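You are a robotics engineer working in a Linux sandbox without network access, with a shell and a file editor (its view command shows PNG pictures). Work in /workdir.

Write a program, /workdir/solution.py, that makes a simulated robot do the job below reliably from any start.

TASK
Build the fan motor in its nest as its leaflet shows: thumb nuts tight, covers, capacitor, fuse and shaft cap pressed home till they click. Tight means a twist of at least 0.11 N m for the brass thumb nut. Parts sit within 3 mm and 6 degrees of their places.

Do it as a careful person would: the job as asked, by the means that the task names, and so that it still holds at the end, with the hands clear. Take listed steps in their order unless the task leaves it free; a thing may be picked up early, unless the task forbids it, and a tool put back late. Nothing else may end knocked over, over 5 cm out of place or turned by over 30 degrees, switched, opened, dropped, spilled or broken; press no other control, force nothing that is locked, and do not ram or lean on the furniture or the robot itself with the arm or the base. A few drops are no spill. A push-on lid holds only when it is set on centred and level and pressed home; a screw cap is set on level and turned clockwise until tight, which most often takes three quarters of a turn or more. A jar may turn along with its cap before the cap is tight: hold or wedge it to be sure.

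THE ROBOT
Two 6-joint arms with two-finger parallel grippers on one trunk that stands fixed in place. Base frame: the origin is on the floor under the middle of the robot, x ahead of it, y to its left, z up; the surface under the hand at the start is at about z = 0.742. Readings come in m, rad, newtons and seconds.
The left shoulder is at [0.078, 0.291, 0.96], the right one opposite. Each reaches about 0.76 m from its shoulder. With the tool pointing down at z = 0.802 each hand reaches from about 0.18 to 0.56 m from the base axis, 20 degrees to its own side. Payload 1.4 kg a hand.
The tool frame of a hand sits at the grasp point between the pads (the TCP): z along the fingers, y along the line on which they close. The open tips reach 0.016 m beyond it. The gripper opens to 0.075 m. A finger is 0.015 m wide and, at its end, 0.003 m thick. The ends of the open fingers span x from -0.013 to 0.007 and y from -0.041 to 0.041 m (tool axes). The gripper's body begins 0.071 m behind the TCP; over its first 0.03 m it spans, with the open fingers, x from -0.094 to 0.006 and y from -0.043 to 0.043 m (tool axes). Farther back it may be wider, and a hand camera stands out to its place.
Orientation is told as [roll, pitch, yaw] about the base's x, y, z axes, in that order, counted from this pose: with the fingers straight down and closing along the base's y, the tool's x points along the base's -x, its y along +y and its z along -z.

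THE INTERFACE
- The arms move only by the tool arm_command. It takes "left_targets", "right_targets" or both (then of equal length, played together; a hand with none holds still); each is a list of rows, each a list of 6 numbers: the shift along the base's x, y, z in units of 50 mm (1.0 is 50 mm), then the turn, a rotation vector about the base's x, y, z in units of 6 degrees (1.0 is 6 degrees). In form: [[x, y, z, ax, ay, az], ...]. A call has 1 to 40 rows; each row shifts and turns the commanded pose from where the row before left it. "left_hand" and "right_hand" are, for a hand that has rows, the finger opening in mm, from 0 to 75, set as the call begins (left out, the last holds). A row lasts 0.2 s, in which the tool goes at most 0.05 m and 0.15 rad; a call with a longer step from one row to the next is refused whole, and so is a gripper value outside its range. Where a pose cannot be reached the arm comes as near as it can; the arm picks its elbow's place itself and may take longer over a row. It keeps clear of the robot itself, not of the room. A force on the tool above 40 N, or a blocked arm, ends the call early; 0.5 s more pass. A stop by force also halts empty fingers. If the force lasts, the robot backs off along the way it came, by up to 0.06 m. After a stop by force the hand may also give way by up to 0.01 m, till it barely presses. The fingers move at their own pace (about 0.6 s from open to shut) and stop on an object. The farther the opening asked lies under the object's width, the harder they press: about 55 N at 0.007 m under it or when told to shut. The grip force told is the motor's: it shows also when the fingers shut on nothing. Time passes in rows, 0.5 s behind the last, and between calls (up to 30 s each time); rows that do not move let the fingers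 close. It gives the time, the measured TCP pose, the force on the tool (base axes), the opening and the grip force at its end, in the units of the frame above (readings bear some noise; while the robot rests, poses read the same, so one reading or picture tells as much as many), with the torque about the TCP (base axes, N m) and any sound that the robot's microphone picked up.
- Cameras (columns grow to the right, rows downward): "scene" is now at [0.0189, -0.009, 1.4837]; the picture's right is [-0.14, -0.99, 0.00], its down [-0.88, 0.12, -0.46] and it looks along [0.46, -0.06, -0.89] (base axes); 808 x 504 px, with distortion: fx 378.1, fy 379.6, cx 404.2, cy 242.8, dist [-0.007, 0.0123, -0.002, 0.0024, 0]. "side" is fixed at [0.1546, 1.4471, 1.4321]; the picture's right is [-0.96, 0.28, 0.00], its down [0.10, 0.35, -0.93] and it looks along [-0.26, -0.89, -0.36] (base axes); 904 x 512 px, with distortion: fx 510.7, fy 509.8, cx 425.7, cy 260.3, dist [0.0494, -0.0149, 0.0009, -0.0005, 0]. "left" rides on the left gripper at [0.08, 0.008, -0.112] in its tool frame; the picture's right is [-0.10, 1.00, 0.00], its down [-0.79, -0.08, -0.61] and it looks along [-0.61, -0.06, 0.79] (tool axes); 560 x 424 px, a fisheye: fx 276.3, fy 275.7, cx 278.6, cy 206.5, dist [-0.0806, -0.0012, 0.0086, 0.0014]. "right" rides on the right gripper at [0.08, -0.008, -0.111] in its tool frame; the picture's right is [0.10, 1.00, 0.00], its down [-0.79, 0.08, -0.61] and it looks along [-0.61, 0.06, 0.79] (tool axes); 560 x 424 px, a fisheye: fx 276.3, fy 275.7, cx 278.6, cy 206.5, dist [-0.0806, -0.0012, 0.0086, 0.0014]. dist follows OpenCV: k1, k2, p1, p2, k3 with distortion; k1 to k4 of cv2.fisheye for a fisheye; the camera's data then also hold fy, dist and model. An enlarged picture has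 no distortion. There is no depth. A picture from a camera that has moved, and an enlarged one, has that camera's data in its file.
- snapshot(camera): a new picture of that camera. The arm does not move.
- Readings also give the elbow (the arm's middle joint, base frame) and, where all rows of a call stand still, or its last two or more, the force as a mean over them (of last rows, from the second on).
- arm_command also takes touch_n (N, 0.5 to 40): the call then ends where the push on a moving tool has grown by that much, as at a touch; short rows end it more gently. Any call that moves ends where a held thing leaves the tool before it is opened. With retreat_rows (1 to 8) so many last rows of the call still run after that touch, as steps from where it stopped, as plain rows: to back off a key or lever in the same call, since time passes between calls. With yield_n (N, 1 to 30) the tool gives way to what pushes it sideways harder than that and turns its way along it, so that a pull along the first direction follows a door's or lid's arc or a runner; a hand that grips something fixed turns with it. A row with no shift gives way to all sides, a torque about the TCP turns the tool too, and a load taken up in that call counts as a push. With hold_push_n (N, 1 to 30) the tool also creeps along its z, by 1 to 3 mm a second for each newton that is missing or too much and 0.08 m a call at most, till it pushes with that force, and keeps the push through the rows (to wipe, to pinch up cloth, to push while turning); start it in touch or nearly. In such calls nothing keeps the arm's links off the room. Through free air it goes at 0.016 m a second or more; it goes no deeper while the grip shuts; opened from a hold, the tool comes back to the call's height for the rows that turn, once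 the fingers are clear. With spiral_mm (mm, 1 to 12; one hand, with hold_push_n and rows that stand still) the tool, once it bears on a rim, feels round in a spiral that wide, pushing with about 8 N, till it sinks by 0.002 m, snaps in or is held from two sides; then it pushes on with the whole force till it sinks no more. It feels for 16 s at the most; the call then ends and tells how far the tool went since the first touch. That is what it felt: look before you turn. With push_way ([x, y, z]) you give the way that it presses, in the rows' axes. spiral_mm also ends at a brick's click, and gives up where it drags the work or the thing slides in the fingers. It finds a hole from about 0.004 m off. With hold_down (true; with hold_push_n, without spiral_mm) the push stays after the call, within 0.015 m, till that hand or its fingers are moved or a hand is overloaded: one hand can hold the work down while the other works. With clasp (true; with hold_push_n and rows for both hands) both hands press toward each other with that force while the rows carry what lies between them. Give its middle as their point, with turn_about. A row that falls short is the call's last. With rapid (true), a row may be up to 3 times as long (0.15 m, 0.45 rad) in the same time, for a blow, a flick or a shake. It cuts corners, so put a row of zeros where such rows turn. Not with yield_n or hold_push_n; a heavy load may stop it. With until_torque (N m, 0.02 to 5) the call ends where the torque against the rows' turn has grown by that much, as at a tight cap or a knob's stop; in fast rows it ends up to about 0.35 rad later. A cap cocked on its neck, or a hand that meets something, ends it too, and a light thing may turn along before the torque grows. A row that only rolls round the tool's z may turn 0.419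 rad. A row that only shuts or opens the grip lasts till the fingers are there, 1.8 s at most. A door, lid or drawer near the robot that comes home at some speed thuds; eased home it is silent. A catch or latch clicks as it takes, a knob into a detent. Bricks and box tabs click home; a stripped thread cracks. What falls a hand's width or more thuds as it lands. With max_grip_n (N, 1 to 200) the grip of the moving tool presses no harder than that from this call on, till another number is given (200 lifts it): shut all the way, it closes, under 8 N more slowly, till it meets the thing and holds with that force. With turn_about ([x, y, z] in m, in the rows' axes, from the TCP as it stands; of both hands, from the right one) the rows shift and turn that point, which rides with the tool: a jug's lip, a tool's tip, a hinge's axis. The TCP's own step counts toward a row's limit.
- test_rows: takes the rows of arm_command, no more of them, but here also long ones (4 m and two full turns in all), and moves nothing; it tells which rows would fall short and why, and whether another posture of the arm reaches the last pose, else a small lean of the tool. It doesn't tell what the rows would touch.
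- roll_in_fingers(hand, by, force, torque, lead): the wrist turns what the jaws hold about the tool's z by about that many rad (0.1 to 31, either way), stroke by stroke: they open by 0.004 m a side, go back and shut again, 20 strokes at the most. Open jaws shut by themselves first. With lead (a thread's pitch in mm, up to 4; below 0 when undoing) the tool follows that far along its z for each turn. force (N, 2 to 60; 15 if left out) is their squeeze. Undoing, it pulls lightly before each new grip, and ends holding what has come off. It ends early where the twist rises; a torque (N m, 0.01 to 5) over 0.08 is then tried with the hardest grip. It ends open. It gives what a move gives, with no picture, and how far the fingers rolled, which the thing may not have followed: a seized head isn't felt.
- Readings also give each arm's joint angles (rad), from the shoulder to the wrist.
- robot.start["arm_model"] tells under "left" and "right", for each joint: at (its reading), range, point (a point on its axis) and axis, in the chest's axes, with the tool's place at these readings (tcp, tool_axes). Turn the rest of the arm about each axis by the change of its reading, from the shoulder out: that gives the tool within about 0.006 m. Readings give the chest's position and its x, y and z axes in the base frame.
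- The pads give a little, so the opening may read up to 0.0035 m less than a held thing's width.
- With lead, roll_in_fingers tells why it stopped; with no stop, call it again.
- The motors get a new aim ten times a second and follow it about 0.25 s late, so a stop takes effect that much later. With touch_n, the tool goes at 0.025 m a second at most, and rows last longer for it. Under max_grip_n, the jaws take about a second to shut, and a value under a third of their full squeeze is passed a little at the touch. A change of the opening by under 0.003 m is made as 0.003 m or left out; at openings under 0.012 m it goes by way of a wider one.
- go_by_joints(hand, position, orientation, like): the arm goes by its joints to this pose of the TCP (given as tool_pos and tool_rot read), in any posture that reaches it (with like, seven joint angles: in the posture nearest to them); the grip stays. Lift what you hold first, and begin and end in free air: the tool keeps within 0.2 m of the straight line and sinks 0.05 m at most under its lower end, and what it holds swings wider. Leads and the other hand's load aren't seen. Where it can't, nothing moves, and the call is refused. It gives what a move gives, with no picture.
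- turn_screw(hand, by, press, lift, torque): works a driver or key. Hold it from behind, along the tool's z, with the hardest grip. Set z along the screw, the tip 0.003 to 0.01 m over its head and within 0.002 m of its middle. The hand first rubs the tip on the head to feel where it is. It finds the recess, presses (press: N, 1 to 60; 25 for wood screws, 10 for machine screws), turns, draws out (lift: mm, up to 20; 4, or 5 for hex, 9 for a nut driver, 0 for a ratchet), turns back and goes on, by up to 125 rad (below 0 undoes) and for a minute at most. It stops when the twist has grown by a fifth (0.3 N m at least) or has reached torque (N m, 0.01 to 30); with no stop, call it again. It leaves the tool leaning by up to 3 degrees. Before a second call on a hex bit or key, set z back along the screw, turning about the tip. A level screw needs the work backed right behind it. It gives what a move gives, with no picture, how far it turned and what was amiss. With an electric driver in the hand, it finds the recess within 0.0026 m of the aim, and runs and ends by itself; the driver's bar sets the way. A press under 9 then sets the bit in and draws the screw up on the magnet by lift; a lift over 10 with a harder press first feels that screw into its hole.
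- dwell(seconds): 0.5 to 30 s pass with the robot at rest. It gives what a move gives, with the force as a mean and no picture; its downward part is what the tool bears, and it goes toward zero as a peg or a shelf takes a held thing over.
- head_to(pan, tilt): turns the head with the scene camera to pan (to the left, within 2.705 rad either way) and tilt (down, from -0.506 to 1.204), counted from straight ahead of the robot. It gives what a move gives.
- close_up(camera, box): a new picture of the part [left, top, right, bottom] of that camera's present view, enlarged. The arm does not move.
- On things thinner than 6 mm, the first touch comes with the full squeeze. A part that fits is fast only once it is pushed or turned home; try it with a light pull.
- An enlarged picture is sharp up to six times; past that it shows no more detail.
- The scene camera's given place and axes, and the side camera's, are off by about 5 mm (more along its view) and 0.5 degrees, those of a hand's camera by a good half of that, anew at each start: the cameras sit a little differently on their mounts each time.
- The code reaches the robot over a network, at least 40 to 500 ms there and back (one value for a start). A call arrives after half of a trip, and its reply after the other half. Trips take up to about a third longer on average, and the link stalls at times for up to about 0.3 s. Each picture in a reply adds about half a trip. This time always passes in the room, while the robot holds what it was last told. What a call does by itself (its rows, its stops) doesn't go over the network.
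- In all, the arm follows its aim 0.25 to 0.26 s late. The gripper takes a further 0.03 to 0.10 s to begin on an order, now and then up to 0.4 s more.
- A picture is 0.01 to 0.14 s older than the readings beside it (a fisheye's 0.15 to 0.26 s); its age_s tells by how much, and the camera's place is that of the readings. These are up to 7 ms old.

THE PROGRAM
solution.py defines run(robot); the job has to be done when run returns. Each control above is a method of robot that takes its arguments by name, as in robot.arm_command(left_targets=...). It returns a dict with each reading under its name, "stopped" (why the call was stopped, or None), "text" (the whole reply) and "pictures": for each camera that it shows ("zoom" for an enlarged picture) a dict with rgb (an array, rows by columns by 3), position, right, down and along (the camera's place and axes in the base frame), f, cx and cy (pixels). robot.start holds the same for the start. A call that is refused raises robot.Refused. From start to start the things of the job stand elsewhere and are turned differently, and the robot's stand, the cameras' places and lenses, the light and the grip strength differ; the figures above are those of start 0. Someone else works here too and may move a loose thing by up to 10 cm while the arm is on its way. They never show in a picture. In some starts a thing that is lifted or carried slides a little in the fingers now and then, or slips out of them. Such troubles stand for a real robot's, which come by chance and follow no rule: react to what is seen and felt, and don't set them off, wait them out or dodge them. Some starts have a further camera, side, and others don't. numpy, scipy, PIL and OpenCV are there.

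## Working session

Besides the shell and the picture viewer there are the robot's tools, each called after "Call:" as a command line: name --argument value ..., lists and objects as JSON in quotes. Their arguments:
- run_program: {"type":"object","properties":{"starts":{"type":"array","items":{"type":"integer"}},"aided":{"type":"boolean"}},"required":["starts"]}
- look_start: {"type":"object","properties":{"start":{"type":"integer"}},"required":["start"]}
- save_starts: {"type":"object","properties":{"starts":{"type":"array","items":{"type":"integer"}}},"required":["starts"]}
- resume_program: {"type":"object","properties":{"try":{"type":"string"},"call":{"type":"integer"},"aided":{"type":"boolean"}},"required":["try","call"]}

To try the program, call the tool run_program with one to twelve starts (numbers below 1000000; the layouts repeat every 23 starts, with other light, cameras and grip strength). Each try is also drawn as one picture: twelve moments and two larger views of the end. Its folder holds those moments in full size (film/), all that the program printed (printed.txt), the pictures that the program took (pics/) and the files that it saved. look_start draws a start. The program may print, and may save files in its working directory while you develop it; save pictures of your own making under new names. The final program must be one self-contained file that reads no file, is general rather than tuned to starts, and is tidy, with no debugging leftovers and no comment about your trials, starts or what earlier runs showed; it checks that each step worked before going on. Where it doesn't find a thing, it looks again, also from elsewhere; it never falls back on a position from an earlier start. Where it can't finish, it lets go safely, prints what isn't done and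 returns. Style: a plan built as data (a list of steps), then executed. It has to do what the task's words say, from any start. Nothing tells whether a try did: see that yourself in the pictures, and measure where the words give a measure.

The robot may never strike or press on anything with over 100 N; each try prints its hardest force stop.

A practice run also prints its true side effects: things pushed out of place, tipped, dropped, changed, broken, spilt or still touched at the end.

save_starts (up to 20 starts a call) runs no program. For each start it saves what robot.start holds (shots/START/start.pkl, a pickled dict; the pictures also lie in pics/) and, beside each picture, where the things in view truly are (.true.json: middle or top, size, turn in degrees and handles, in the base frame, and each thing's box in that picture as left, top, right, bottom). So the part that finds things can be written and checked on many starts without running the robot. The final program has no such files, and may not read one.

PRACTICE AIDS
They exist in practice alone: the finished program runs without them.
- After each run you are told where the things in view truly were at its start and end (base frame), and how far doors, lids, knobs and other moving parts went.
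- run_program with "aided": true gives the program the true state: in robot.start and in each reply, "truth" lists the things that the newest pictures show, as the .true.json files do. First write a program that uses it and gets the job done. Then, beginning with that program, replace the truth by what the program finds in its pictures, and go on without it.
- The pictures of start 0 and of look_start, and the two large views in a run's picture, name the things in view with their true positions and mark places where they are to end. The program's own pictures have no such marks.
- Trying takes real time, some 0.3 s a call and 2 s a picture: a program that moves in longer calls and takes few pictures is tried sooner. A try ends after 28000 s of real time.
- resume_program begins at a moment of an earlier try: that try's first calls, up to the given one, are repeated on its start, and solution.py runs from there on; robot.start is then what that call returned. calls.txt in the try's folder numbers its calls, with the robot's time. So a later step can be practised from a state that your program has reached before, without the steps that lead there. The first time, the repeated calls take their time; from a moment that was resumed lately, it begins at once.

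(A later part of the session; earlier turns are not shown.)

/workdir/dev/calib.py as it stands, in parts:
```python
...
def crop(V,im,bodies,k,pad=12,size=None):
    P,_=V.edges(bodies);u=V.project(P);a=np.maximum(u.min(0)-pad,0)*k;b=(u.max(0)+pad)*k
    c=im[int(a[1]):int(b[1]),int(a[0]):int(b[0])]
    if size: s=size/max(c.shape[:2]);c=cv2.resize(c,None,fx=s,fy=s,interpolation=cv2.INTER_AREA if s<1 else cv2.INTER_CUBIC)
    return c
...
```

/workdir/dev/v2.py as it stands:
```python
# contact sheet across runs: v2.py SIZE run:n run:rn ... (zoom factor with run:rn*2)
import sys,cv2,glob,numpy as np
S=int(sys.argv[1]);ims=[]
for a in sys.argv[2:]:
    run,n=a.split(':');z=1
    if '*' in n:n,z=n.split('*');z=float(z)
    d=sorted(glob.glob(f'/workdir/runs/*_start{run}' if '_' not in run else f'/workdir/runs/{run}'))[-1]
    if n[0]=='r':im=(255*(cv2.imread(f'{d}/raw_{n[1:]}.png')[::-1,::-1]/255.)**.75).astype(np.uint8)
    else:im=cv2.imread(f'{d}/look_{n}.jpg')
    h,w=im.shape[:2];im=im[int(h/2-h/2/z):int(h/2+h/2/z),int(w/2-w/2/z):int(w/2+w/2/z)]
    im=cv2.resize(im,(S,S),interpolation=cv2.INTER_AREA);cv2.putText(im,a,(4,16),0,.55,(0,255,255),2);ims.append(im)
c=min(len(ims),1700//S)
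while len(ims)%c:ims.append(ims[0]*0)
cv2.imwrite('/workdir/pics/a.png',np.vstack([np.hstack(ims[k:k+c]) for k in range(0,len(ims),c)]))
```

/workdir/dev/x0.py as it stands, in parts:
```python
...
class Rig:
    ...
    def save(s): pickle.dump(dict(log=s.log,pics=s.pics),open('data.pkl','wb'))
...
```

View /workdir/runs/056_start187/film.png

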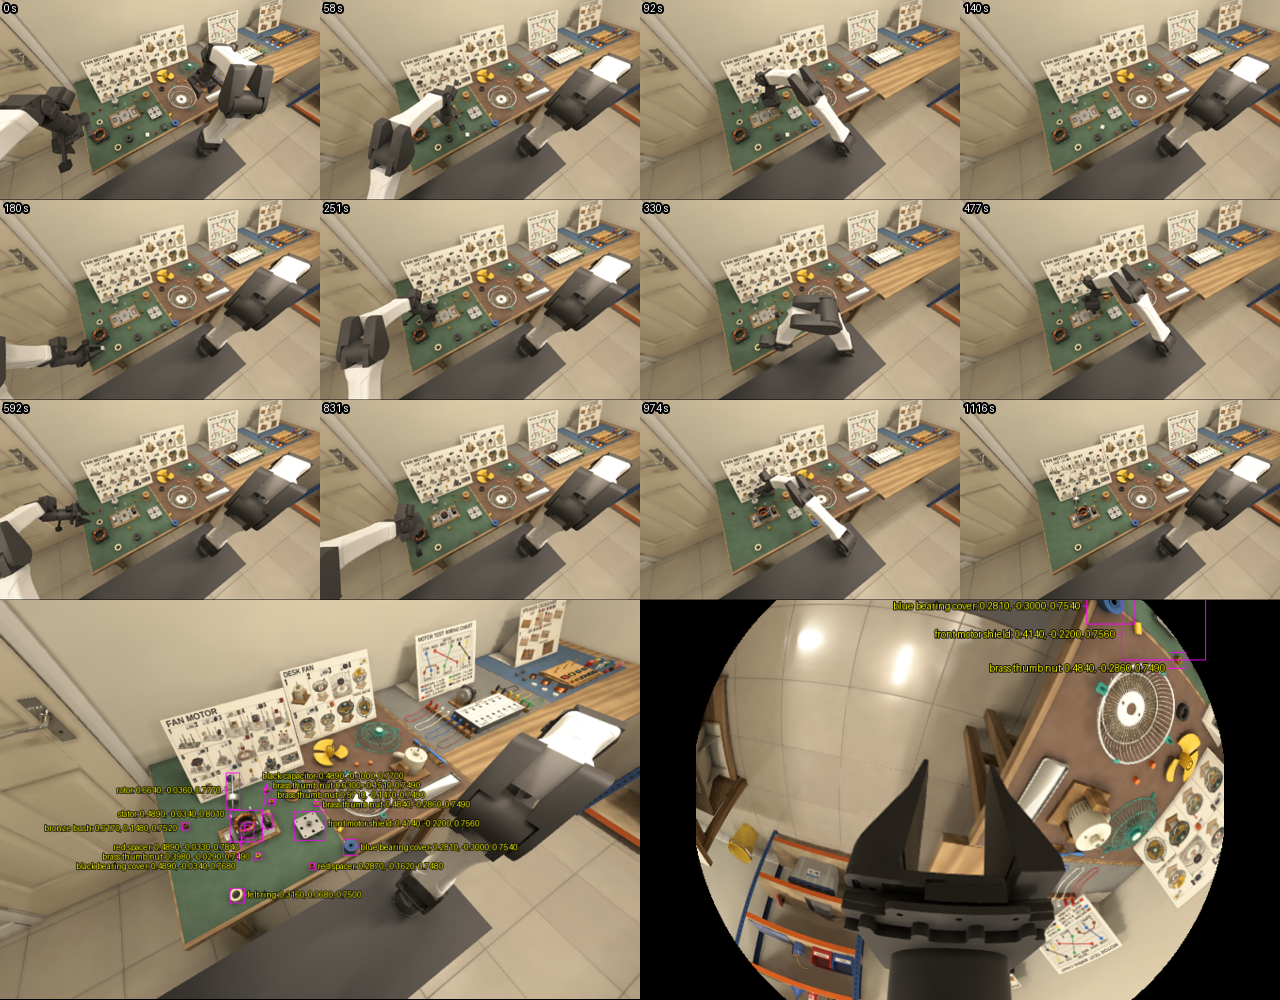

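```bash
cd /workdir && cat dev/l.sh; ls runs/056_start187/*.pkl | tail; grep -n "==== STEP 17" runs/056_start187/log.txt; awk '/==== STEP 17/{f=1} f' runs/056_start187/log.txt | cut -c1-230 | head -150
```

```text
#!/bin/bash
# l.sh RUN from to [grep -v pattern]
awk -v a=$2 -v b=$3 '$1+0>=a && $1+0<=b && $1~/^[0-9]+$/' /workdir/runs/$1*/log.txt | grep -Ev "${4:-zzzz}" | sed -E 's/^([0-9]+) [0-9]+s +/\1 /; s/ +/ /g; s/\[ /[/g; s/ \]/]/g; s/-0\. /0 /g; s/-0\.\]/0]/g; s/\. / /g; s/\.\]/]/g' | cut -c1-150
runs/056_start187/v_53.pkl
runs/056_start187/v_60.pkl
runs/056_start187/v_64.pkl
runs/056_start187/v_72.pkl
runs/056_start187/v_74.pkl
runs/056_start187/v_81.pkl
runs/056_start187/v_84.pkl
runs/056_start187/v_85.pkl
runs/056_start187/v_90.pkl
runs/056_start187/v_91.pkl
402:374 878s ==== STEP 17 set the rotor in
374 878s ==== STEP 17 set the rotor in
374 878s PLAN rotor right pitch -27>64 final True cost 7.8 open 22 goal at [ 0.   0.  14.3] tilt [-0.  0.] yaw -0.0
375 887s   l travel.park 29 tcp [ 99.6 533.4 997.6] F [0.  0.3 0.3] w75.0 g0 
378 898s   r travel.settle 43 tcp [643.  -77.  803.3] F [ 0.1 -0.5 -0.1] w22.1 g0 
379 898s    see rotor ok sup 0.51 n131 d [  4.2 -13.2  -2. ] [ 0.   0.1 -0.2] at [-65.9 173.9  24.3] tilt [57.3  1.7] yaw 178.8
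380 904s   r approach.settle 17 tcp [646.9 -87.6 803.3] F [1.2 1.1 0.2] w22.1 g0 
381 904s    see rotor NO sup 0.50 n132 d [ 0.4  0.2 -0.1] [-0. -0. -0.] at [-65.9 173.9  24.3] tilt [57.3  1.7] yaw 178.8
381 904s    see rotor ok sup 0.51 n131 d [ 1.6 13.1 -2.4] [0.6 0.2 0.4] at [-78.5 176.   24.2] tilt [57.2  2. ] yaw -179.8
382 909s   r approach.settle 17 tcp [648.1 -72.3 802.3] F [ 0.1 -0.3  0.1] w22.1 g0 
383 909s    see rotor ok sup 0.51 n132 d [-0.7  5.1  0.6] [ 0.2 -0.   0.2] at [-80.9 175.9  24.2] tilt [57.2  2.1] yaw -178.4
384 914s   r approach.settle 16 tcp [647.2 -69.9 799.9] F [ 0.4  0.4 -0.3] w22.1 g0 
385 916s   r descend.glide 9 tcp [655.  -53.6 794.4] F [-3.1 -0.9  1.1] w22.1 g0 
386 916s    see rotor NO sup 0.37 n177 d [4.1 3.2 8.5] [ 0.3 -1.   0.2] at [-80.9 175.9  24.2] tilt [57.2  2.1] yaw -178.4
387 919s   r descend.glide 5 tcp [658.7 -54.1 786.5] F [-2.5 -0.2  0.3] w22.1 g0 
388 920s   r home_in.nudge 2 tcp [662.8 -51.7 788.4] F [-1.9 -0.7  0.3] w22.1 g0 
389 921s   r home_in.nudge 2 tcp [656.  -52.9 780.3] F [-4.3 -0.9  0.5] w22.1 g0 
390 923s   r home_in.nudge 2 tcp [656. -52. 780.] F [-0.4  0.2  0.8] w22.1 g0 
391 923s    see rotor NO sup 0.41 n165 d [-0.4  1.3  1.3] [ 0.4 -0.1  0.3] at [-80.9 175.9  24.2] tilt [57.2  2.1] yaw -178.4
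392 925s   r descend.glide 5 tcp [667.  -48.9 784.7] F [0.3 0.1 2.8] w22.1 g0 
393 926s   r home_in.nudge 2 tcp [666.3 -49.3 783. ] F [-5.4 -2.1  3.3] w22.1 g0 
394 929s   r withdraw.glide 10 tcp [648.4 -51.2 810.7] F [ 2.5  0.8 -0.7] w22.1 g0 
394 929s PRINT Trouble: the fingers do not get down to the rotor
395 936s   r clear_hands.park 29 tcp [ 105.4 -521.2  999. ] F [ 0.5 -0.6 -0.3] w22.1 g0 
399 936s SURVEY lost []
399 936s PLAN rotor right pitch -16>76 final True cost 8.7 open 22 goal at [ 0.   0.  14.3] tilt [ 0. -0.] yaw 0.0
402 952s   r travel.settle 44 tcp [647.2 -59.8 800.9] F [-1.2 -1.2 -0.4] w22.1 g0 
403 952s    see rotor ok sup 0.57 n128 d [ 3.8  0.6 -2.6] [ 0.7  0.2 -0.3] at [-81.9 180.3  24.1] tilt [57.2  1.8] yaw -178.7
404 957s   r approach.settle 16 tcp [651.4 -58.8 797.2] F [ 1.7  0.4 -0.2] w22.1 g0 
405 957s    see rotor ok sup 0.65 n78 d [ 0.1 -0.3  0.4] [ 0.   0.  -0.2] at [-81.7 180.3  24.1] tilt [57.2  1.7] yaw -177.8
406 962s   r approach.settle 16 tcp [650.7 -59.6 796.6] F [ 0.2 -0.1  0.1] w22.1 g0 
407 962s    see rotor NO sup 0.44 n127 d [ 0.4 -0.4  0.5] [ 0.  -0.  -0.1] at [-81.7 180.3  24.1] tilt [57.2  1.7] yaw -177.8
407 962s    see rotor ok sup 0.46 n129 d [ 0.6 -0.4  0.2] [-0.  -0.  -0.2] at [-81.3 181.   24.1] tilt [57.2  1.5] yaw -178.1
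408 967s   r approach.settle 16 tcp [651.7 -58.7 798.3] F [ 1.2  0.5 -0.7] w22.1 g0 
409 969s   r descend.glide 7 tcp [660.3 -51.3 796.2] F [-1.2 -0.1 -0.2] w22.1 g0 
410 969s    see rotor NO sup 0.44 n92 d [ 1.4 -0.1 -0.9] [-0.1  0.  -0. ] at [-81.3 181.   24.1] tilt [57.2  1.5] yaw -178.1
411 972s   r descend.glide 6 tcp [663.7 -50.8 788.2] F [-2.7 -1.2 -0.6] w22.1 g0 
412 973s   r home_in.nudge 2 tcp [663.8 -48.9 786.6] F [-1.4  0.1  0.1] w22.1 g0 
413 974s   r home_in.nudge 2 tcp [661.4 -49.5 781.6] F [0.1 0.5 0.9] w22.1 g0 
414 974s    see rotor NO sup 0.48 n146 d [  7.6 -25.1  -6.2] [-1.1  1.4 -0.9] at [-81.3 181.   24.1] tilt [57.2  1.5] yaw -178.1
415 976s   r descend.glide 5 tcp [669.9 -48.3 784.4] F [-3.8 -1.2  1. ] w22.1 g0 
416 978s   r home_in.nudge 2 tcp [673.2 -46.9 783.8] F [-1.9  0.1  3.2] w22.1 g0 
417 979s   r home_in.nudge 2 tcp [672.9 -46.7 779. ] F [-1.  -0.6  3.8] w22.1 g0 
418 980s   r home_in.nudge 2 tcp [670.1 -47.4 774.3] F [-3.3 -0.3  3.6] w22.1 g0 
419 981s   r take.grip 2 tcp [666.9 -50.8 765.1] F [-1.9 -0.4  4. ] w0.0 g42 
420 982s   r take.let_go 2 tcp [665.7 -50.2 767.8] F [-2.6 -1.1  0.2] w0.0 g43 
421 984s   r let_go.grip 2 tcp [669.7 -50.2 770.6] F [-1.5 -0.5 -0.3] w8.1 g0 
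422 987s   r withdraw.glide 10 tcp [653.7 -51.3 801.9] F [ 2.7  0.9 -1.1] w8.1 g0 
422 987s PRINT Trouble: the fingers did not close on the rotor
423 994s   r clear_hands.park 29 tcp [ 105.9 -522.8  999.7] F [ 0.9 -0.6  0.5] w8.1 g0 
427 994s SURVEY lost []
427 994s PLAN rotor right pitch -5>88 final True cost 13.4 open 16 goal at [ 0.  -0.  14.3] tilt [-0.  0.] yaw 0.0
430 1012s   r travel.settle 43 tcp [653.7 -99.9 812.9] F [-0.2  0.1 -0.2] w16.0 g0 
431 1012s    see rotor ok sup 0.78 n90 d [ 3.1 -0.9  1. ] [ 0.  -0.2 -0.7] at [-52.2 186.8  25.3] tilt [57.3  0.5] yaw 179.8
432 1016s   r approach.settle 16 tcp [ 654.6 -100.9  808.3] F [-1.9 -0.7 -0.2] w16.0 g0 
433 1016s    see rotor ok sup 0.77 n90 d [ 0.9  0.3 -1.4] [-0.1  0.1  0. ] at [-52.6 187.7  25.3] tilt [57.3  0.5] yaw 179.7
434 1021s   r approach.settle 16 tcp [ 653.9 -100.1  804.8] F [-1.4 -0.2 -1.4] w16.0 g0 
435 1021s    see rotor ok sup 0.76 n90 d [ 0.1  0.6 -0.1] [-0.  -0.   0.1] at [-52.8 187.8  25.3] tilt [57.3  0.5] yaw 179.7
436 1024s   r descend.glide 7 tcp [664.  -97.4 793.2] F [ 0.2  0.3 -0.2] w16.0 g0 
437 1024s    see rotor ok sup 0.66 n109 d [ 1.3 -1.  -0.8] [-0.2  0.  -0.1] at [-52.8 188.6  25.3] tilt [57.3  0.4] yaw 179.7
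438 1026s   r descend.glide 5 tcp [668.1 -97.6 785. ] F [-2.6  0.1  0.3] w16.0 g0 
439 1027s   r home_in.nudge 2 tcp [669.8 -95.8 785.8] F [-3.  -1.  -0.2] w16.0 g0 
440 1029s   r home_in.nudge 2 tcp [669.5 -96.3 785.4] F [-0.7 -0.1  0.5] w16.0 g0 
441 1030s   r home_in.nudge 2 tcp [665.4 -97.3 778.6] F [1.2 0.2 0.2] w16.0 g0 
442 1030s    see rotor ok sup 0.65 n98 d [ 0.3  0.3 -0.4] [-0.1 -0.  -0.1] at [-52.9 188.8  25.3] tilt [57.3  0.4] yaw 179.6
443 1032s   r descend.glide 4 tcp [674.7 -97.2 776.5] F [-3.2 -1.3  0.8] w16.0 g0 
444 1033s   r home_in.nudge 2 tcp [677.1 -95.4 776.4] F [1.7 0.2 2.4] w16.0 g0 
445 1034s   r home_in.nudge 2 tcp [676.1 -95.6 774. ] F [1.6 0.1 0.8] w16.0 g0 
446 1036s   r home_in.nudge 2 tcp [672.9 -97.1 768.8] F [-4.5 -1.1  1.8] w16.0 g0 
447 1037s   r take.grip 2 tcp [673.3 -97.8 768.5] F [0.2 0.6 0.6] w0.0 g44 
448 1038s   r take.let_go 2 tcp [672.6 -97.3 769.7] F [-2.2 -0.2  0.6] w0.0 g44 
449 1040s   r let_go.grip 2 tcp [673.4 -97.4 767.1] F [3.3 1.2 0.6] w8.1 g0 
450 1043s   r withdraw.glide 10 tcp [655.5 -97.6 793.9] F [ 1.2 -0.1 -0.4] w8.1 g0 
450 1043s PRINT Trouble: the fingers did not close on the rotor
451 1049s   r clear_hands.park 28 tcp [ 103.  -523.2  997.5] F [ 0.4 -1.4  0.9] w8.1 g0 
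455 1049s SURVEY lost []
455 1049s PLAN rotor right pitch -18>72 final True cost 6.2 open 22 goal at [ 0.   0.  14.3] tilt [-0. -0.] yaw 0.0
458 1074s   r travel.settle 46 tcp [241.8  -0.7 812. ] F [ 0.  -0.4  0.2] w22.1 g0 
459 1074s    see rotor NO sup 0.39 n51 d [17.9  3.6  3.9] [ 1.1 -0.9 -1.3] at [  64.1 -248.2   22.5] tilt [-57.3   0.1] yaw -0.0
459 1074s    see rotor NO sup 0.22 n124 d [ 17.8 -24.    0.8] [-0.5  0.1 -1. ] at [  64.1 -248.2   22.5] tilt [-57.3   0.1] yaw -0.0
459 1074s PRINT Trouble: the rotor is not where it was
460 1081s   r clear_hands.park 28 tcp [ 103.2 -523.3  996.8] F [ 0.3 -1.3  0.8] w22.1 g0 
464 1081s SURVEY lost []
464 1081s PLAN rotor right pitch 54>54 final False cost 13.5 open 36 goal at [  42.4 -164.2   22.4] tilt [36.7 44. ] yaw -24.6
467 1106s   r travel.settle 44 tcp [623.9 -54.9 866.8] F [-1.7 -0.7  0.1] w36.1 g0 
468 1106s    see rotor NO sup 0.13 n128 d [12.7  6.3 15.6] [ 0.3 -2.5  6.6] at [-20.2 104.1  19. ] tilt [14.5 55.3] yaw 74.5
468 1106s    see rotor NO sup 0.26 n121 d [25.8 15.2 21.1] [ 0.7 -3.3  9. ] at [-20.2 104.1  19. ] tilt [14.5 55.3] yaw 74.5
468 1106s PRINT Trouble: the rotor is not where it was
469 1114s   r clear_hands.park 29 tcp [ 103.9 -521.4  996.8] F [ 0.3 -1.3  0.6] w36.1 g0 
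473 1114s SURVEY lost ['rotor']
```

```bash
cd /workdir && grep -nE "rotor|stand|SURVEY|PRINT|STEP" runs/056_start187/log.txt | awk -F: '$1<403' | cut -c1-200; ls runs/056_start187/pics | head -50; ls runs/056_start187/state*
```

```text
1:0 0s ==== STEP 0 find the nest and the parts
2:6 6s SURVEY lost []
3:6 6s ==== STEP 1 find the left hand's true place
13:17 53s ==== STEP 2 find the right hand's true place
24:29 92s ==== STEP 3 set the fuse in
106:104 263s ==== STEP 4 press the fuse home
107:104 263s PRINT The fuse has clicked home.
108:104 263s ==== STEP 5 set the capacitor in
137:132 345s PRINT Trouble: the fingers do not get down to the capacitor
139:137 353s SURVEY lost []
212:203 504s ==== STEP 6 press the capacitor home
213:203 504s PRINT The capacitor has clicked home.
214:203 504s ==== STEP 7 set the bush in
254:240 572s ==== STEP 8 press the bush home
255:240 572s ==== STEP 9 set the felt ring in
290:273 650s ==== STEP 10 press the felt ring home
291:273 650s ==== STEP 11 set the black cover in
321:302 724s ==== STEP 12 press the black cover home
338:317 752s PRINT The black cover has clicked home.
339:317 752s ==== STEP 13 set the spacer in
372:348 819s ==== STEP 14 press the spacer home
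373:348 819s ==== STEP 15 gather the parts behind the nest
374:348 819s ==== STEP 16 set the stator in
402:374 878s ==== STEP 17 set the rotor in
000_left.json
000_left.png
000_right.json
000_right.png
000_scene.json
000_scene.png
000_side.json
000_side.png
004_zoom.json
004_zoom.png
005_zoom.json
005_zoom.png
006_zoom.json
006_zoom.png
007_zoom.json
007_zoom.png
010_zoom.json
010_zoom.png
014_zoom.json
014_zoom.png
018_zoom.json
018_zoom.png
022_zoom.json
022_zoom.png
024_zoom.json
024_zoom.png
031_zoom.json
031_zoom.png
035_zoom.json
035_zoom.png
039_zoom.json
039_zoom.png
043_zoom.json
043_zoom.png
052_zoom.json
052_zoom.png
056_zoom.json
056_zoom.png
068_zoom.json
068_zoom.png
070_zoom.json
070_zoom.png
079_zoom.json
079_zoom.png
084_zoom.json
084_zoom.png
094_zoom.json
094_zoom.png
096_zoom.json
096_zoom.png
runs/056_start187/state_f03_81.pkl
runs/056_start187/state_f05_173.pkl
runs/056_start187/state_f07_215.pkl
runs/056_start187/state_f09_257.pkl
runs/056_start187/state_f11_289.pkl
runs/056_start187/state_f13_330.pkl
runs/056_start187/state_f16_362.pkl
runs/056_start187/state_s00_0.pkl
runs/056_start187/state_s01_6.pkl
runs/056_start187/state_s02_17.pkl
runs/056_start187/state_s03_29.pkl
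runs/056_start187/state_s04_104.pkl
runs/056_start187/state_s05_104.pkl
runs/056_start187/state_s06_203.pkl
runs/056_start187/state_s07_203.pkl
runs/056_start187/state_s08_240.pkl
runs/056_start187/state_s09_240.pkl
runs/056_start187/state_s10_273.pkl
runs/056_start187/state_s11_273.pkl
runs/056_start187/state_s12_302.pkl
runs/056_start187/state_s13_317.pkl
runs/056_start187/state_s14_348.pkl
runs/056_start187/state_s15_348.pkl
runs/056_start187/state_s16_348.pkl
runs/056_start187/state_s17_374.pkl
runs/056_start187/state_s18_473.pkl
```

```bash
cd /workdir && python - <<'E'
from PIL import Image
import json
r='runs/056_start187/pics/'
ims=[Image.open(r+n+'.png').convert('RGB') for n in ['000_scene','004_zoom','005_zoom','006_zoom','007_zoom']]
print([i.size for i in ims])
W=800
o=Image.new('RGB',(1600,1000))
a=ims[0]; a=a.crop((200,0,600,250)).resize((800,500),Image.LANCZOS)
o.paste(a,(0,0))
for k,i in enumerate(ims[1:4]):
    i=i.copy();i.thumbnail((800,500));o.paste(i,(((k+1)%2)*800,((k+1)//2)*500))
o.save('pics/a.png')
E
ls runs | grep -E "start(3|26|72|49|95|118|141|164)$"
```

```text
[(808, 504), (808, 507), (808, 507), (808, 507), (808, 507)]
004_start3
013_start3
014_start3
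033_start26
034_start3
036_start72
```

View /workdir/pics/a.png

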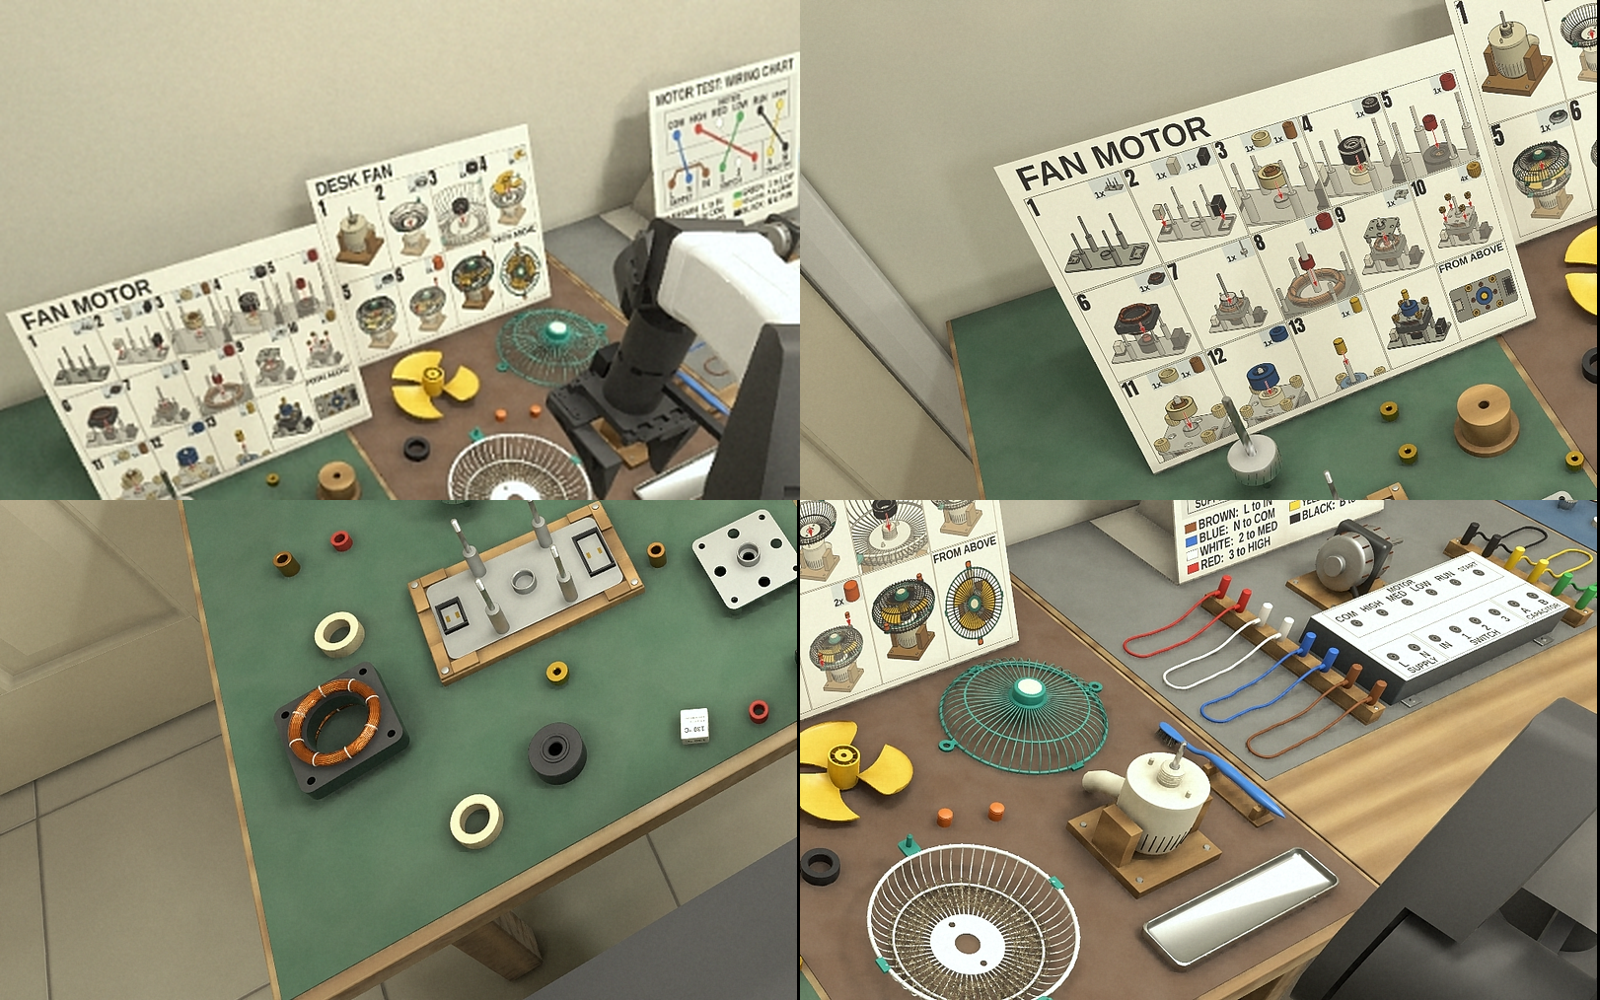

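```bash
cd /workdir && python dev/v2.py 520 056_start187:379 056_start187:386 056_start187:403 056_start187:431 056_start187:442 056_start187:459; ls runs/056_start187/pics | tail -24
```

```text
504_zoom.json
504_zoom.png
505_zoom.json
505_zoom.png
509_zoom.json
509_zoom.png
512_zoom.json
512_zoom.png
513_zoom.json
513_zoom.png
514_zoom.json
514_zoom.png
515_zoom.json
515_zoom.png
519_zoom.json
519_zoom.png
521_zoom.json
521_zoom.png
522_zoom.json
522_zoom.png
523_zoom.json
523_zoom.png
524_zoom.json
524_zoom.png
```

View /workdir/pics/a.png

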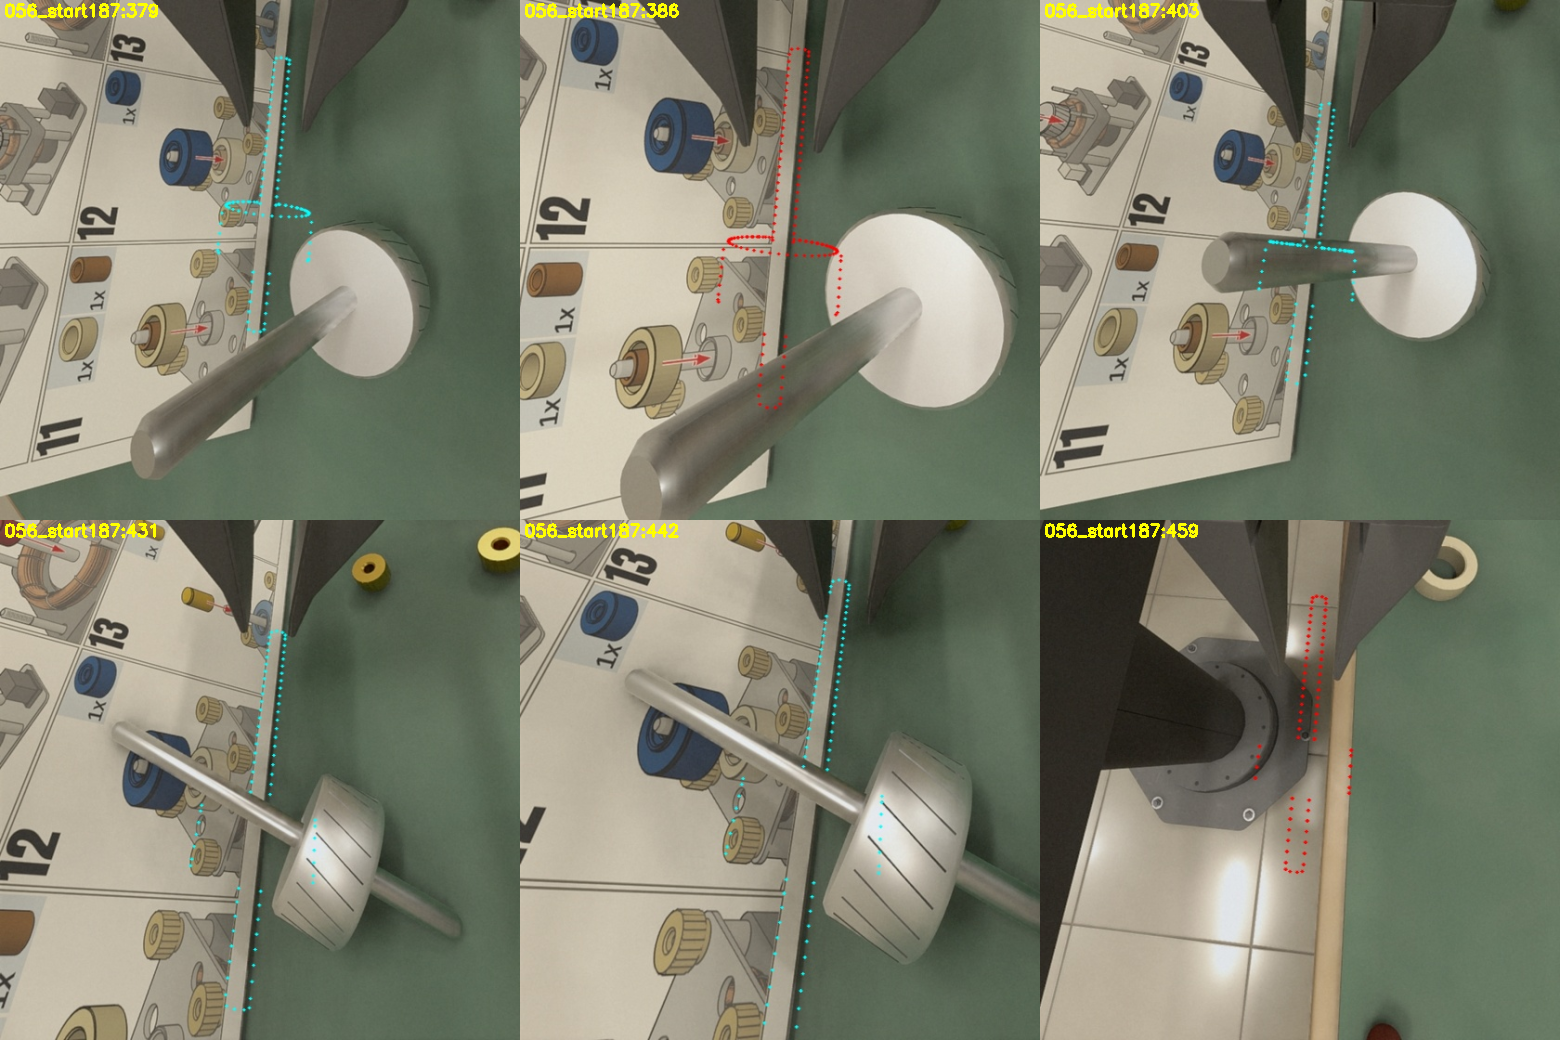

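```bash
cd /workdir && wc -l src/*.py && cat src/20_models.py
```

```text
   111 src/00_head.py
   154 src/10_solids.py
   175 src/20_models.py
   241 src/30_vision.py
   192 src/35_survey.py
    57 src/40_belief.py
   122 src/45_arm.py
   186 src/50_hand.py
   309 src/55_bench.py
   325 src/60_planner.py
    93 src/65_travel.py
   192 src/70_skills.py
   201 src/72_fitting.py
    96 src/75_screw.py
   195 src/90_plan.py
  2649 total


# ---------------------------------------------------------------- the things of the job

STANDING, LYING, UPSIDE_DOWN, ON_EDGE = range(4)
ATTITUDES = np.eye(3), spin(1, np.pi / 2), spin(0, np.pi), spin(0, np.pi / 2)


@dataclass
class Mark:
    """Pairs of close places on a face (mm), some of which differ in brightness by over `level` if its sign is 1, and none if it is -1."""
    pairs: np.ndarray
    normal: np.ndarray
    sign: int
    level: float


@dataclass(eq=False)
class Kind:
    """A sort of thing. Its z is up when it is built in, from its foot; sizes are in mm."""
    solids: list
    colours: tuple          # dark and bright end of each of its colours, in balanced light
    holds: tuple = ()       # how far down, as heights over its foot, the fingertips may reach; the best first
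    jaws: tuple = (0, 0)    # its width there along x and y
    turns: int = 0          # how many turns about z leave it the same; 0 if it is round
    reversible: bool = False
    stands: bool = True     # whether it is likely to be found standing
    lies: bool = False
    marks: tuple = ()       # what tells its ends apart
    squash: float = 99.0    # how far under its width the fingers are sent
    thumb: tuple = ()       # the opening with which the fingertips press on it, and at what height
    weight: float = 0.0     # N

    def __post_init__(self):
        self.corners = np.vstack([solid.corners for solid in self.solids])
        self.height = self.corners[:, 2].max()
        self.middle = UP * self.height / 2
        self.radius = np.linalg.norm(self.corners - self.middle, axis=1).max()
        self.skin = np.vstack([solid.skin() for solid in self.solids if np.ptp(solid.z) > MM])
        self.bulk = max(self.solids, key=lambda solid: solid.half.prod())
        self.square = abs(self.height / 2 - self.bulk.half[1]) < 2 * MM
        self.attitudes = [STANDING, LYING] + [UPSIDE_DOWN] * (not self.reversible and not self.marks) + [ON_EDGE] * (self.turns == 2 and not self.square)

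    def attitude(self, T):
        """How it rests at a pose, as far as its outline shows."""
        if abs(T[2, 2]) > 0.7 or abs(T[2, 1]) > 0.7 and self.turns == 2 and self.square:
            return UPSIDE_DOWN if T[2, 2] < 0 and UPSIDE_DOWN in self.attitudes else STANDING
        return ON_EDGE if abs(T[2, 1]) > 0.7 and ON_EDGE in self.attitudes else LYING

    def turned_over(self, T, angle=np.pi):
        return T @ motion(np.r_[0, 0, 0, angle, 0, 0], self.middle)

    def resting(self, place, yaw, attitude):
        """Its pose on the table with its bulk over a place; if it lies, with its top toward `yaw`."""
        turn = spin(2, yaw) @ ATTITUDES[attitude]
        height = -((self.corners - self.bulk.middle) @ turn[2]).min()
        return pose(np.r_[place[:2], TABLE_Z + height] - turn @ self.bulk.middle, turn)


def four(x, y):
    return [(x, y), (-x, y), (-x, -y), (x, -y)]


def label(x, y, z, *bands):
    """Marks for a box: large print on its top, bands with and without print on its broad faces, and none elsewhere."""
    def patch(normal, sign, xs, ys, zs, lag=(0, 0.6, 0)):
        grid = np.array(list(itertools.product(xs, ys, zs)))
        return Mark(np.array([grid - lag, grid + lag]), np.array(normal), sign, 0.08)

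    across, deep = np.linspace(-0.65 * y, 0.65 * y, 21), np.linspace(-0.3 * x, 0.3 * x, 6)
    return (patch(UP, 1, deep, across, [z]), patch(-UP, -1, deep, across, [0]),
            *(patch((0, side, 0), -1, deep, [side * y], np.linspace(0.2 * z, 0.8 * z, 21), (0, 0, 0.6)) for side in (1, -1)),
            *(patch((side, 0, 0), sign, [side * x], across, np.linspace(low, high, 6)) for side in (1, -1) for sign, low, high in bands))


def mouth(radius, step, height):
    """Marks for a cap: the edge of a hole in its foot and a step round its top, and neither at the other end."""
    ring = spin(2, np.arange(48) * np.pi / 24)[:, :, 0]
    ends = [Mark(np.array([ring * 3, ring * 5.3]) + UP * z, -sign * UP, sign, 0.3) for z, sign in ((0, 1), (height, -1))]
    return (*ends, *(Mark(np.array([[radius * way + UP * (z + up + lag) for way in arc for up in np.linspace(-0.7, 0.7, 8)] for lag in (-0.3, 0.3)]),
                          arc[3], sign, 0.025) for arc in np.split(ring, 8) for z, sign in ((step, 1), (height - step, -1))))


def cover(colour):
    return Kind([Prism(21.2, (0, 20.5), bore=19, bevel=0.4, shows="tbs"),
                 Prism(21.2, (20.5, 22.5), bore=5.1, bevel=0.4, mouth=0.8, shows="tT"),
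                 Prism(11.5, (22, 25), bore=8.8, bevel=0.4, mouth=0.8, shows="tT")],
                (colour,), holds=(10, 14, 17), jaws=(42.4, 42.4), thumb=(31, 22.5))


POSTS = four(31.5, 31.5)
MAT = (77, 94, 76)
GREEN = ((48, 59, 47), (92, 112, 91))
BROWN = ((66, 48, 40), (128, 94, 78))
WOOD = ((105, 70, 38), (200, 146, 92))
STEEL = ((115, 110, 102), (215, 210, 204))
PAPER = ((160, 152, 132), (240, 232, 210))
BLACK = ((20, 21, 19), (82, 78, 75))

NEST = Kind([Prism((92.5, 52.4), (0, 9.6), 0.3), Prism((79.9, 39.8), (9.6, 13), 8, shows="t"),
             Prism(10.6, (12.6, 23.1), bore=8.55, bevel=0.4, mouth=0.8, shows="tsT"),
             Prism((12.4, 22.5), (13, 17), 0.3, bore=(9.5, 19.6), at=(66, 0), shows="tbTBo"),
             Prism((10.45, 14.5), (13, 17), 0.3, bore=(7.55, 11.6), at=(-66, 0), shows="tbTBo"),
             *(Prism(6, (13, 49.85), at=at) for at in POSTS),
             *(Prism(2.32, (49.8, 88), at=at, shows="s") for at in POSTS),
             *(Prism(2.5, (88, 100), at=at, bevel=0.8, shows="tso") for at in POSTS),
             *(Prism(2.8, (12.4, 15.1), at=at, shows="t") for at in four(86.2, 46.2)),
             *(Prism((16.8, 6.4), (9.6, 12.4), 0.3, at=at, shows="") for at in four(75.7, 46.2)),
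             *(Prism((6.2, 10.7), (9.6, 12.4), 0.3, at=at, shows="") for at in four(86.3, 29.1))],
            (WOOD, STEEL), turns=1)

KINDS = {
    "stator": Kind([Prism(40, (12, 30), 8.2, bore=23.5), Prism(34.8, (0, 12), bore=26, shows=""),
                    Prism(34.8, (30, 41.5), bore=26, bevel=3, shows="to"),
                    *(Prism(3, (29.9, 30), at=at, shows="t") for at in POSTS)],
                   (((100, 50, 20), (215, 125, 62)), BLACK), holds=(32,), jaws=(69.6, 69.6), turns=4, weight=5.6),
    "shield": Kind([Prism(40, (15.8, 18.8), 8.2, bore=4.8, shows="tb"),
                    Prism(10.55, (18.4, 28.7), bore=8.55, bevel=0.4, mouth=0.8, shows="tsT"),
                    *(Prism(6, (0, 15.8), at=at, bore=2.9, shows="bs") for at in POSTS),
                    *(Prism(2.85, (18.7, 18.8), at=at, shows="t") for at in POSTS),
                    *(Prism(5.2, (18.7, 18.8), at=at, shows="t") for at in ((29, 0), (0, 29), (-29, 0), (0, -29)))],
                   (STEEL,), holds=(20.3,), jaws=(21.1, 21.1), turns=4, weight=0.7),
    "rotor": Kind([Prism(4, (0, 33.3), bevel=1.2, shows="bs"), Prism(22.5, (33.3, 55.6), bevel=1.55, shows="tbso"),
                   Prism(21, (33.3, 55.6), shows="tb"), Prism(4, (54.4, 135), bevel=1.2, shows="ts")],
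                  (STEEL,), holds=(68, 90, 112, 14), jaws=(8, 8), lies=True, weight=2.6),
    "blue cover": cover(((25, 42, 62), (88, 118, 168))),
    "black cover": cover(BLACK),
    "felt ring": Kind([Prism(18, (0, 16), bore=11.2, bevel=0.3)], (((115, 106, 82), (228, 210, 168)),),
                      holds=(8, 11), jaws=(36, 36), reversible=True, squash=3.5, thumb=(27, 16)),
    "capacitor": Kind([Prism((9, 19), (0, 30), 0.9, bevel=0.9)], (BLACK, ((70, 66, 62), (118, 110, 102))), holds=(12,), jaws=(18, 38), turns=2, thumb=(0, 30),
                      stands=False, lies=True, marks=label(9, 19, 30, (1, 19, 25), (-1, 2.5, 6))),
    "fuse": Kind([Prism((7, 11), (0, 24), 0.6, bevel=0.6)], (((125, 120, 108), (240, 232, 218)),),
                 holds=(9,), jaws=(14, 22), turns=2, thumb=(0, 24), stands=False, lies=True, marks=label(7, 11, 24, (1, 15.5, 19.5), (-1, 13.1, 13.9), (-1, 2.5, 5.5))),
    "shaft cap": Kind([Prism(7.5, (0, 20.1), bevel=0.4, shows="tbso"), Prism(7.2, (20.1, 21.7), shows="to"),
                       Prism(4.8, (21.7, 23.3), shows="")], (((112, 88, 14), (232, 190, 54)),),
                      holds=(6,), jaws=(15, 15), thumb=(0, 23.3), stands=False, lies=True, marks=mouth(7.4, 20, 23.3)),
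    "spacer": Kind([Prism(8, (0, 12), bore=4.5, bevel=0.4, mouth=0.8, shows="tbsT")], (((55, 16, 12), (175, 76, 65)),),
                   holds=(3.5, 5.5), jaws=(16, 16), thumb=(10, 12), reversible=True),
    "nut": Kind([Prism(8.7, (3.7, 14), bore=2.9, mouth=0.8, shows="tbT"), Prism(8.97, (4.5, 13.2), bore=8, shows="s"),
                 Prism(6.4, (0, 3.7), bore=2.9, shows="bs")],
                (((52, 43, 12), (235, 200, 95)),), holds=(4,), jaws=(18, 18)),
    "bush": Kind([Prism(8, (0, 20), bore=4.5, bevel=0.4, mouth=0.8, shows="tbsT")], (((42, 27, 8), (215, 158, 90)),),
                 holds=(12,), jaws=(16, 16), thumb=(10, 20), reversible=True),
    "stand": Kind([Prism(33.4, (0, 7.8), bevel=0.5), Prism(26.1, (7.8, 44.8), bore=4.8, bevel=0.5, shows="tsT")],
                  (WOOD,), holds=(28, 35), jaws=(52.2, 52.2), turns=1, weight=0.7),
}

LEAFLET = Hull([(x, y, z) for x in (-215, 215) for y, z in ((0, 0), (160, 260), (165, 0))])
LEAFLET_FACE = np.array([(x, 0.615 * z, z) for x in np.arange(-0.215, 0.22, 0.012) for z in np.arange(0, 0.265, 0.012)])
SHELF = Hull(list(itertools.product((-110, 168), (-435, 435), (800, 863))))
SHELF_EDGE = np.array([(x, y, z) for y in np.arange(-0.435, 0.44, 0.015) for x, z in (
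    *((0.168, z) for z in np.linspace(0.8, 0.863, 5)), *((x, 0.863) for x in np.arange(0.033, 0.16, 0.015)))])

FINGER = [(6.5, 0, 16), (-5.5, 0, 16), (6.5, 3, 16), (-5.5, 3, 16), (-19, 0, 0), (-19, 7, 0), (7, 7, 0), (7, 0, -70),
          (7, 29, -70), (7, 27, -48), (-64, 0, -42), (-64, 26, -42), (-90, 0, -65), (-90, 29, -65)]
FINGERTIPS = np.array([(6.5, 0, 16), (-5.5, 0, 16)]) * MM
PAD = np.array([-1, 0, 10]) * MM
SIGHT = np.array([-0.55, 0, 0.83])
OPEN_FINGERS = [Wire([(x, side * (37.5 + y), z) for x, y, z in line]) for side in (1, -1) for line in (
    [(6.3, 0, 15.6), (-4.5, 0, 15.5), (-12.2, 0, 7.5), (-18.9, 0, -0.6), (-31.8, 0, -20.7), (-45, 0, -40.8)],
    [(7.8, 1.8, 13.6), (7.8, 3, 7.6), (7.9, 4.2, -0.4)])]
HAND_BODY = [Hull(list(itertools.product(*box))) for box in (
    ((-95, 8), (-46, 46), (-64, -102)), ((-80, -8), (-36, 36), (-100, -270)),
    ((0, 80), (-14, 14), (-117, -131)))]
HAND_BODY.append(Hull(np.array(list(itertools.product((-12, 12), (-20, 20), (-12, 12)))) @ spin(1, 38 * DEG) + (87, 0, -121.5)))
VIEW_CONE = Hull([(80 + x, y, -112) for x, y in four(6, 12)] + [(36 + x, y, -44) for x, y in four(10, 14)])


@functools.lru_cache(None)
def fingers(opening_mm):
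    return [Hull([(x, side * (y + opening_mm / 2), z) for x, y, z in FINGER]) for side in (1, -1)]


def gripper(opening):
    return fingers(round(opening / MM)) + HAND_BODY
```

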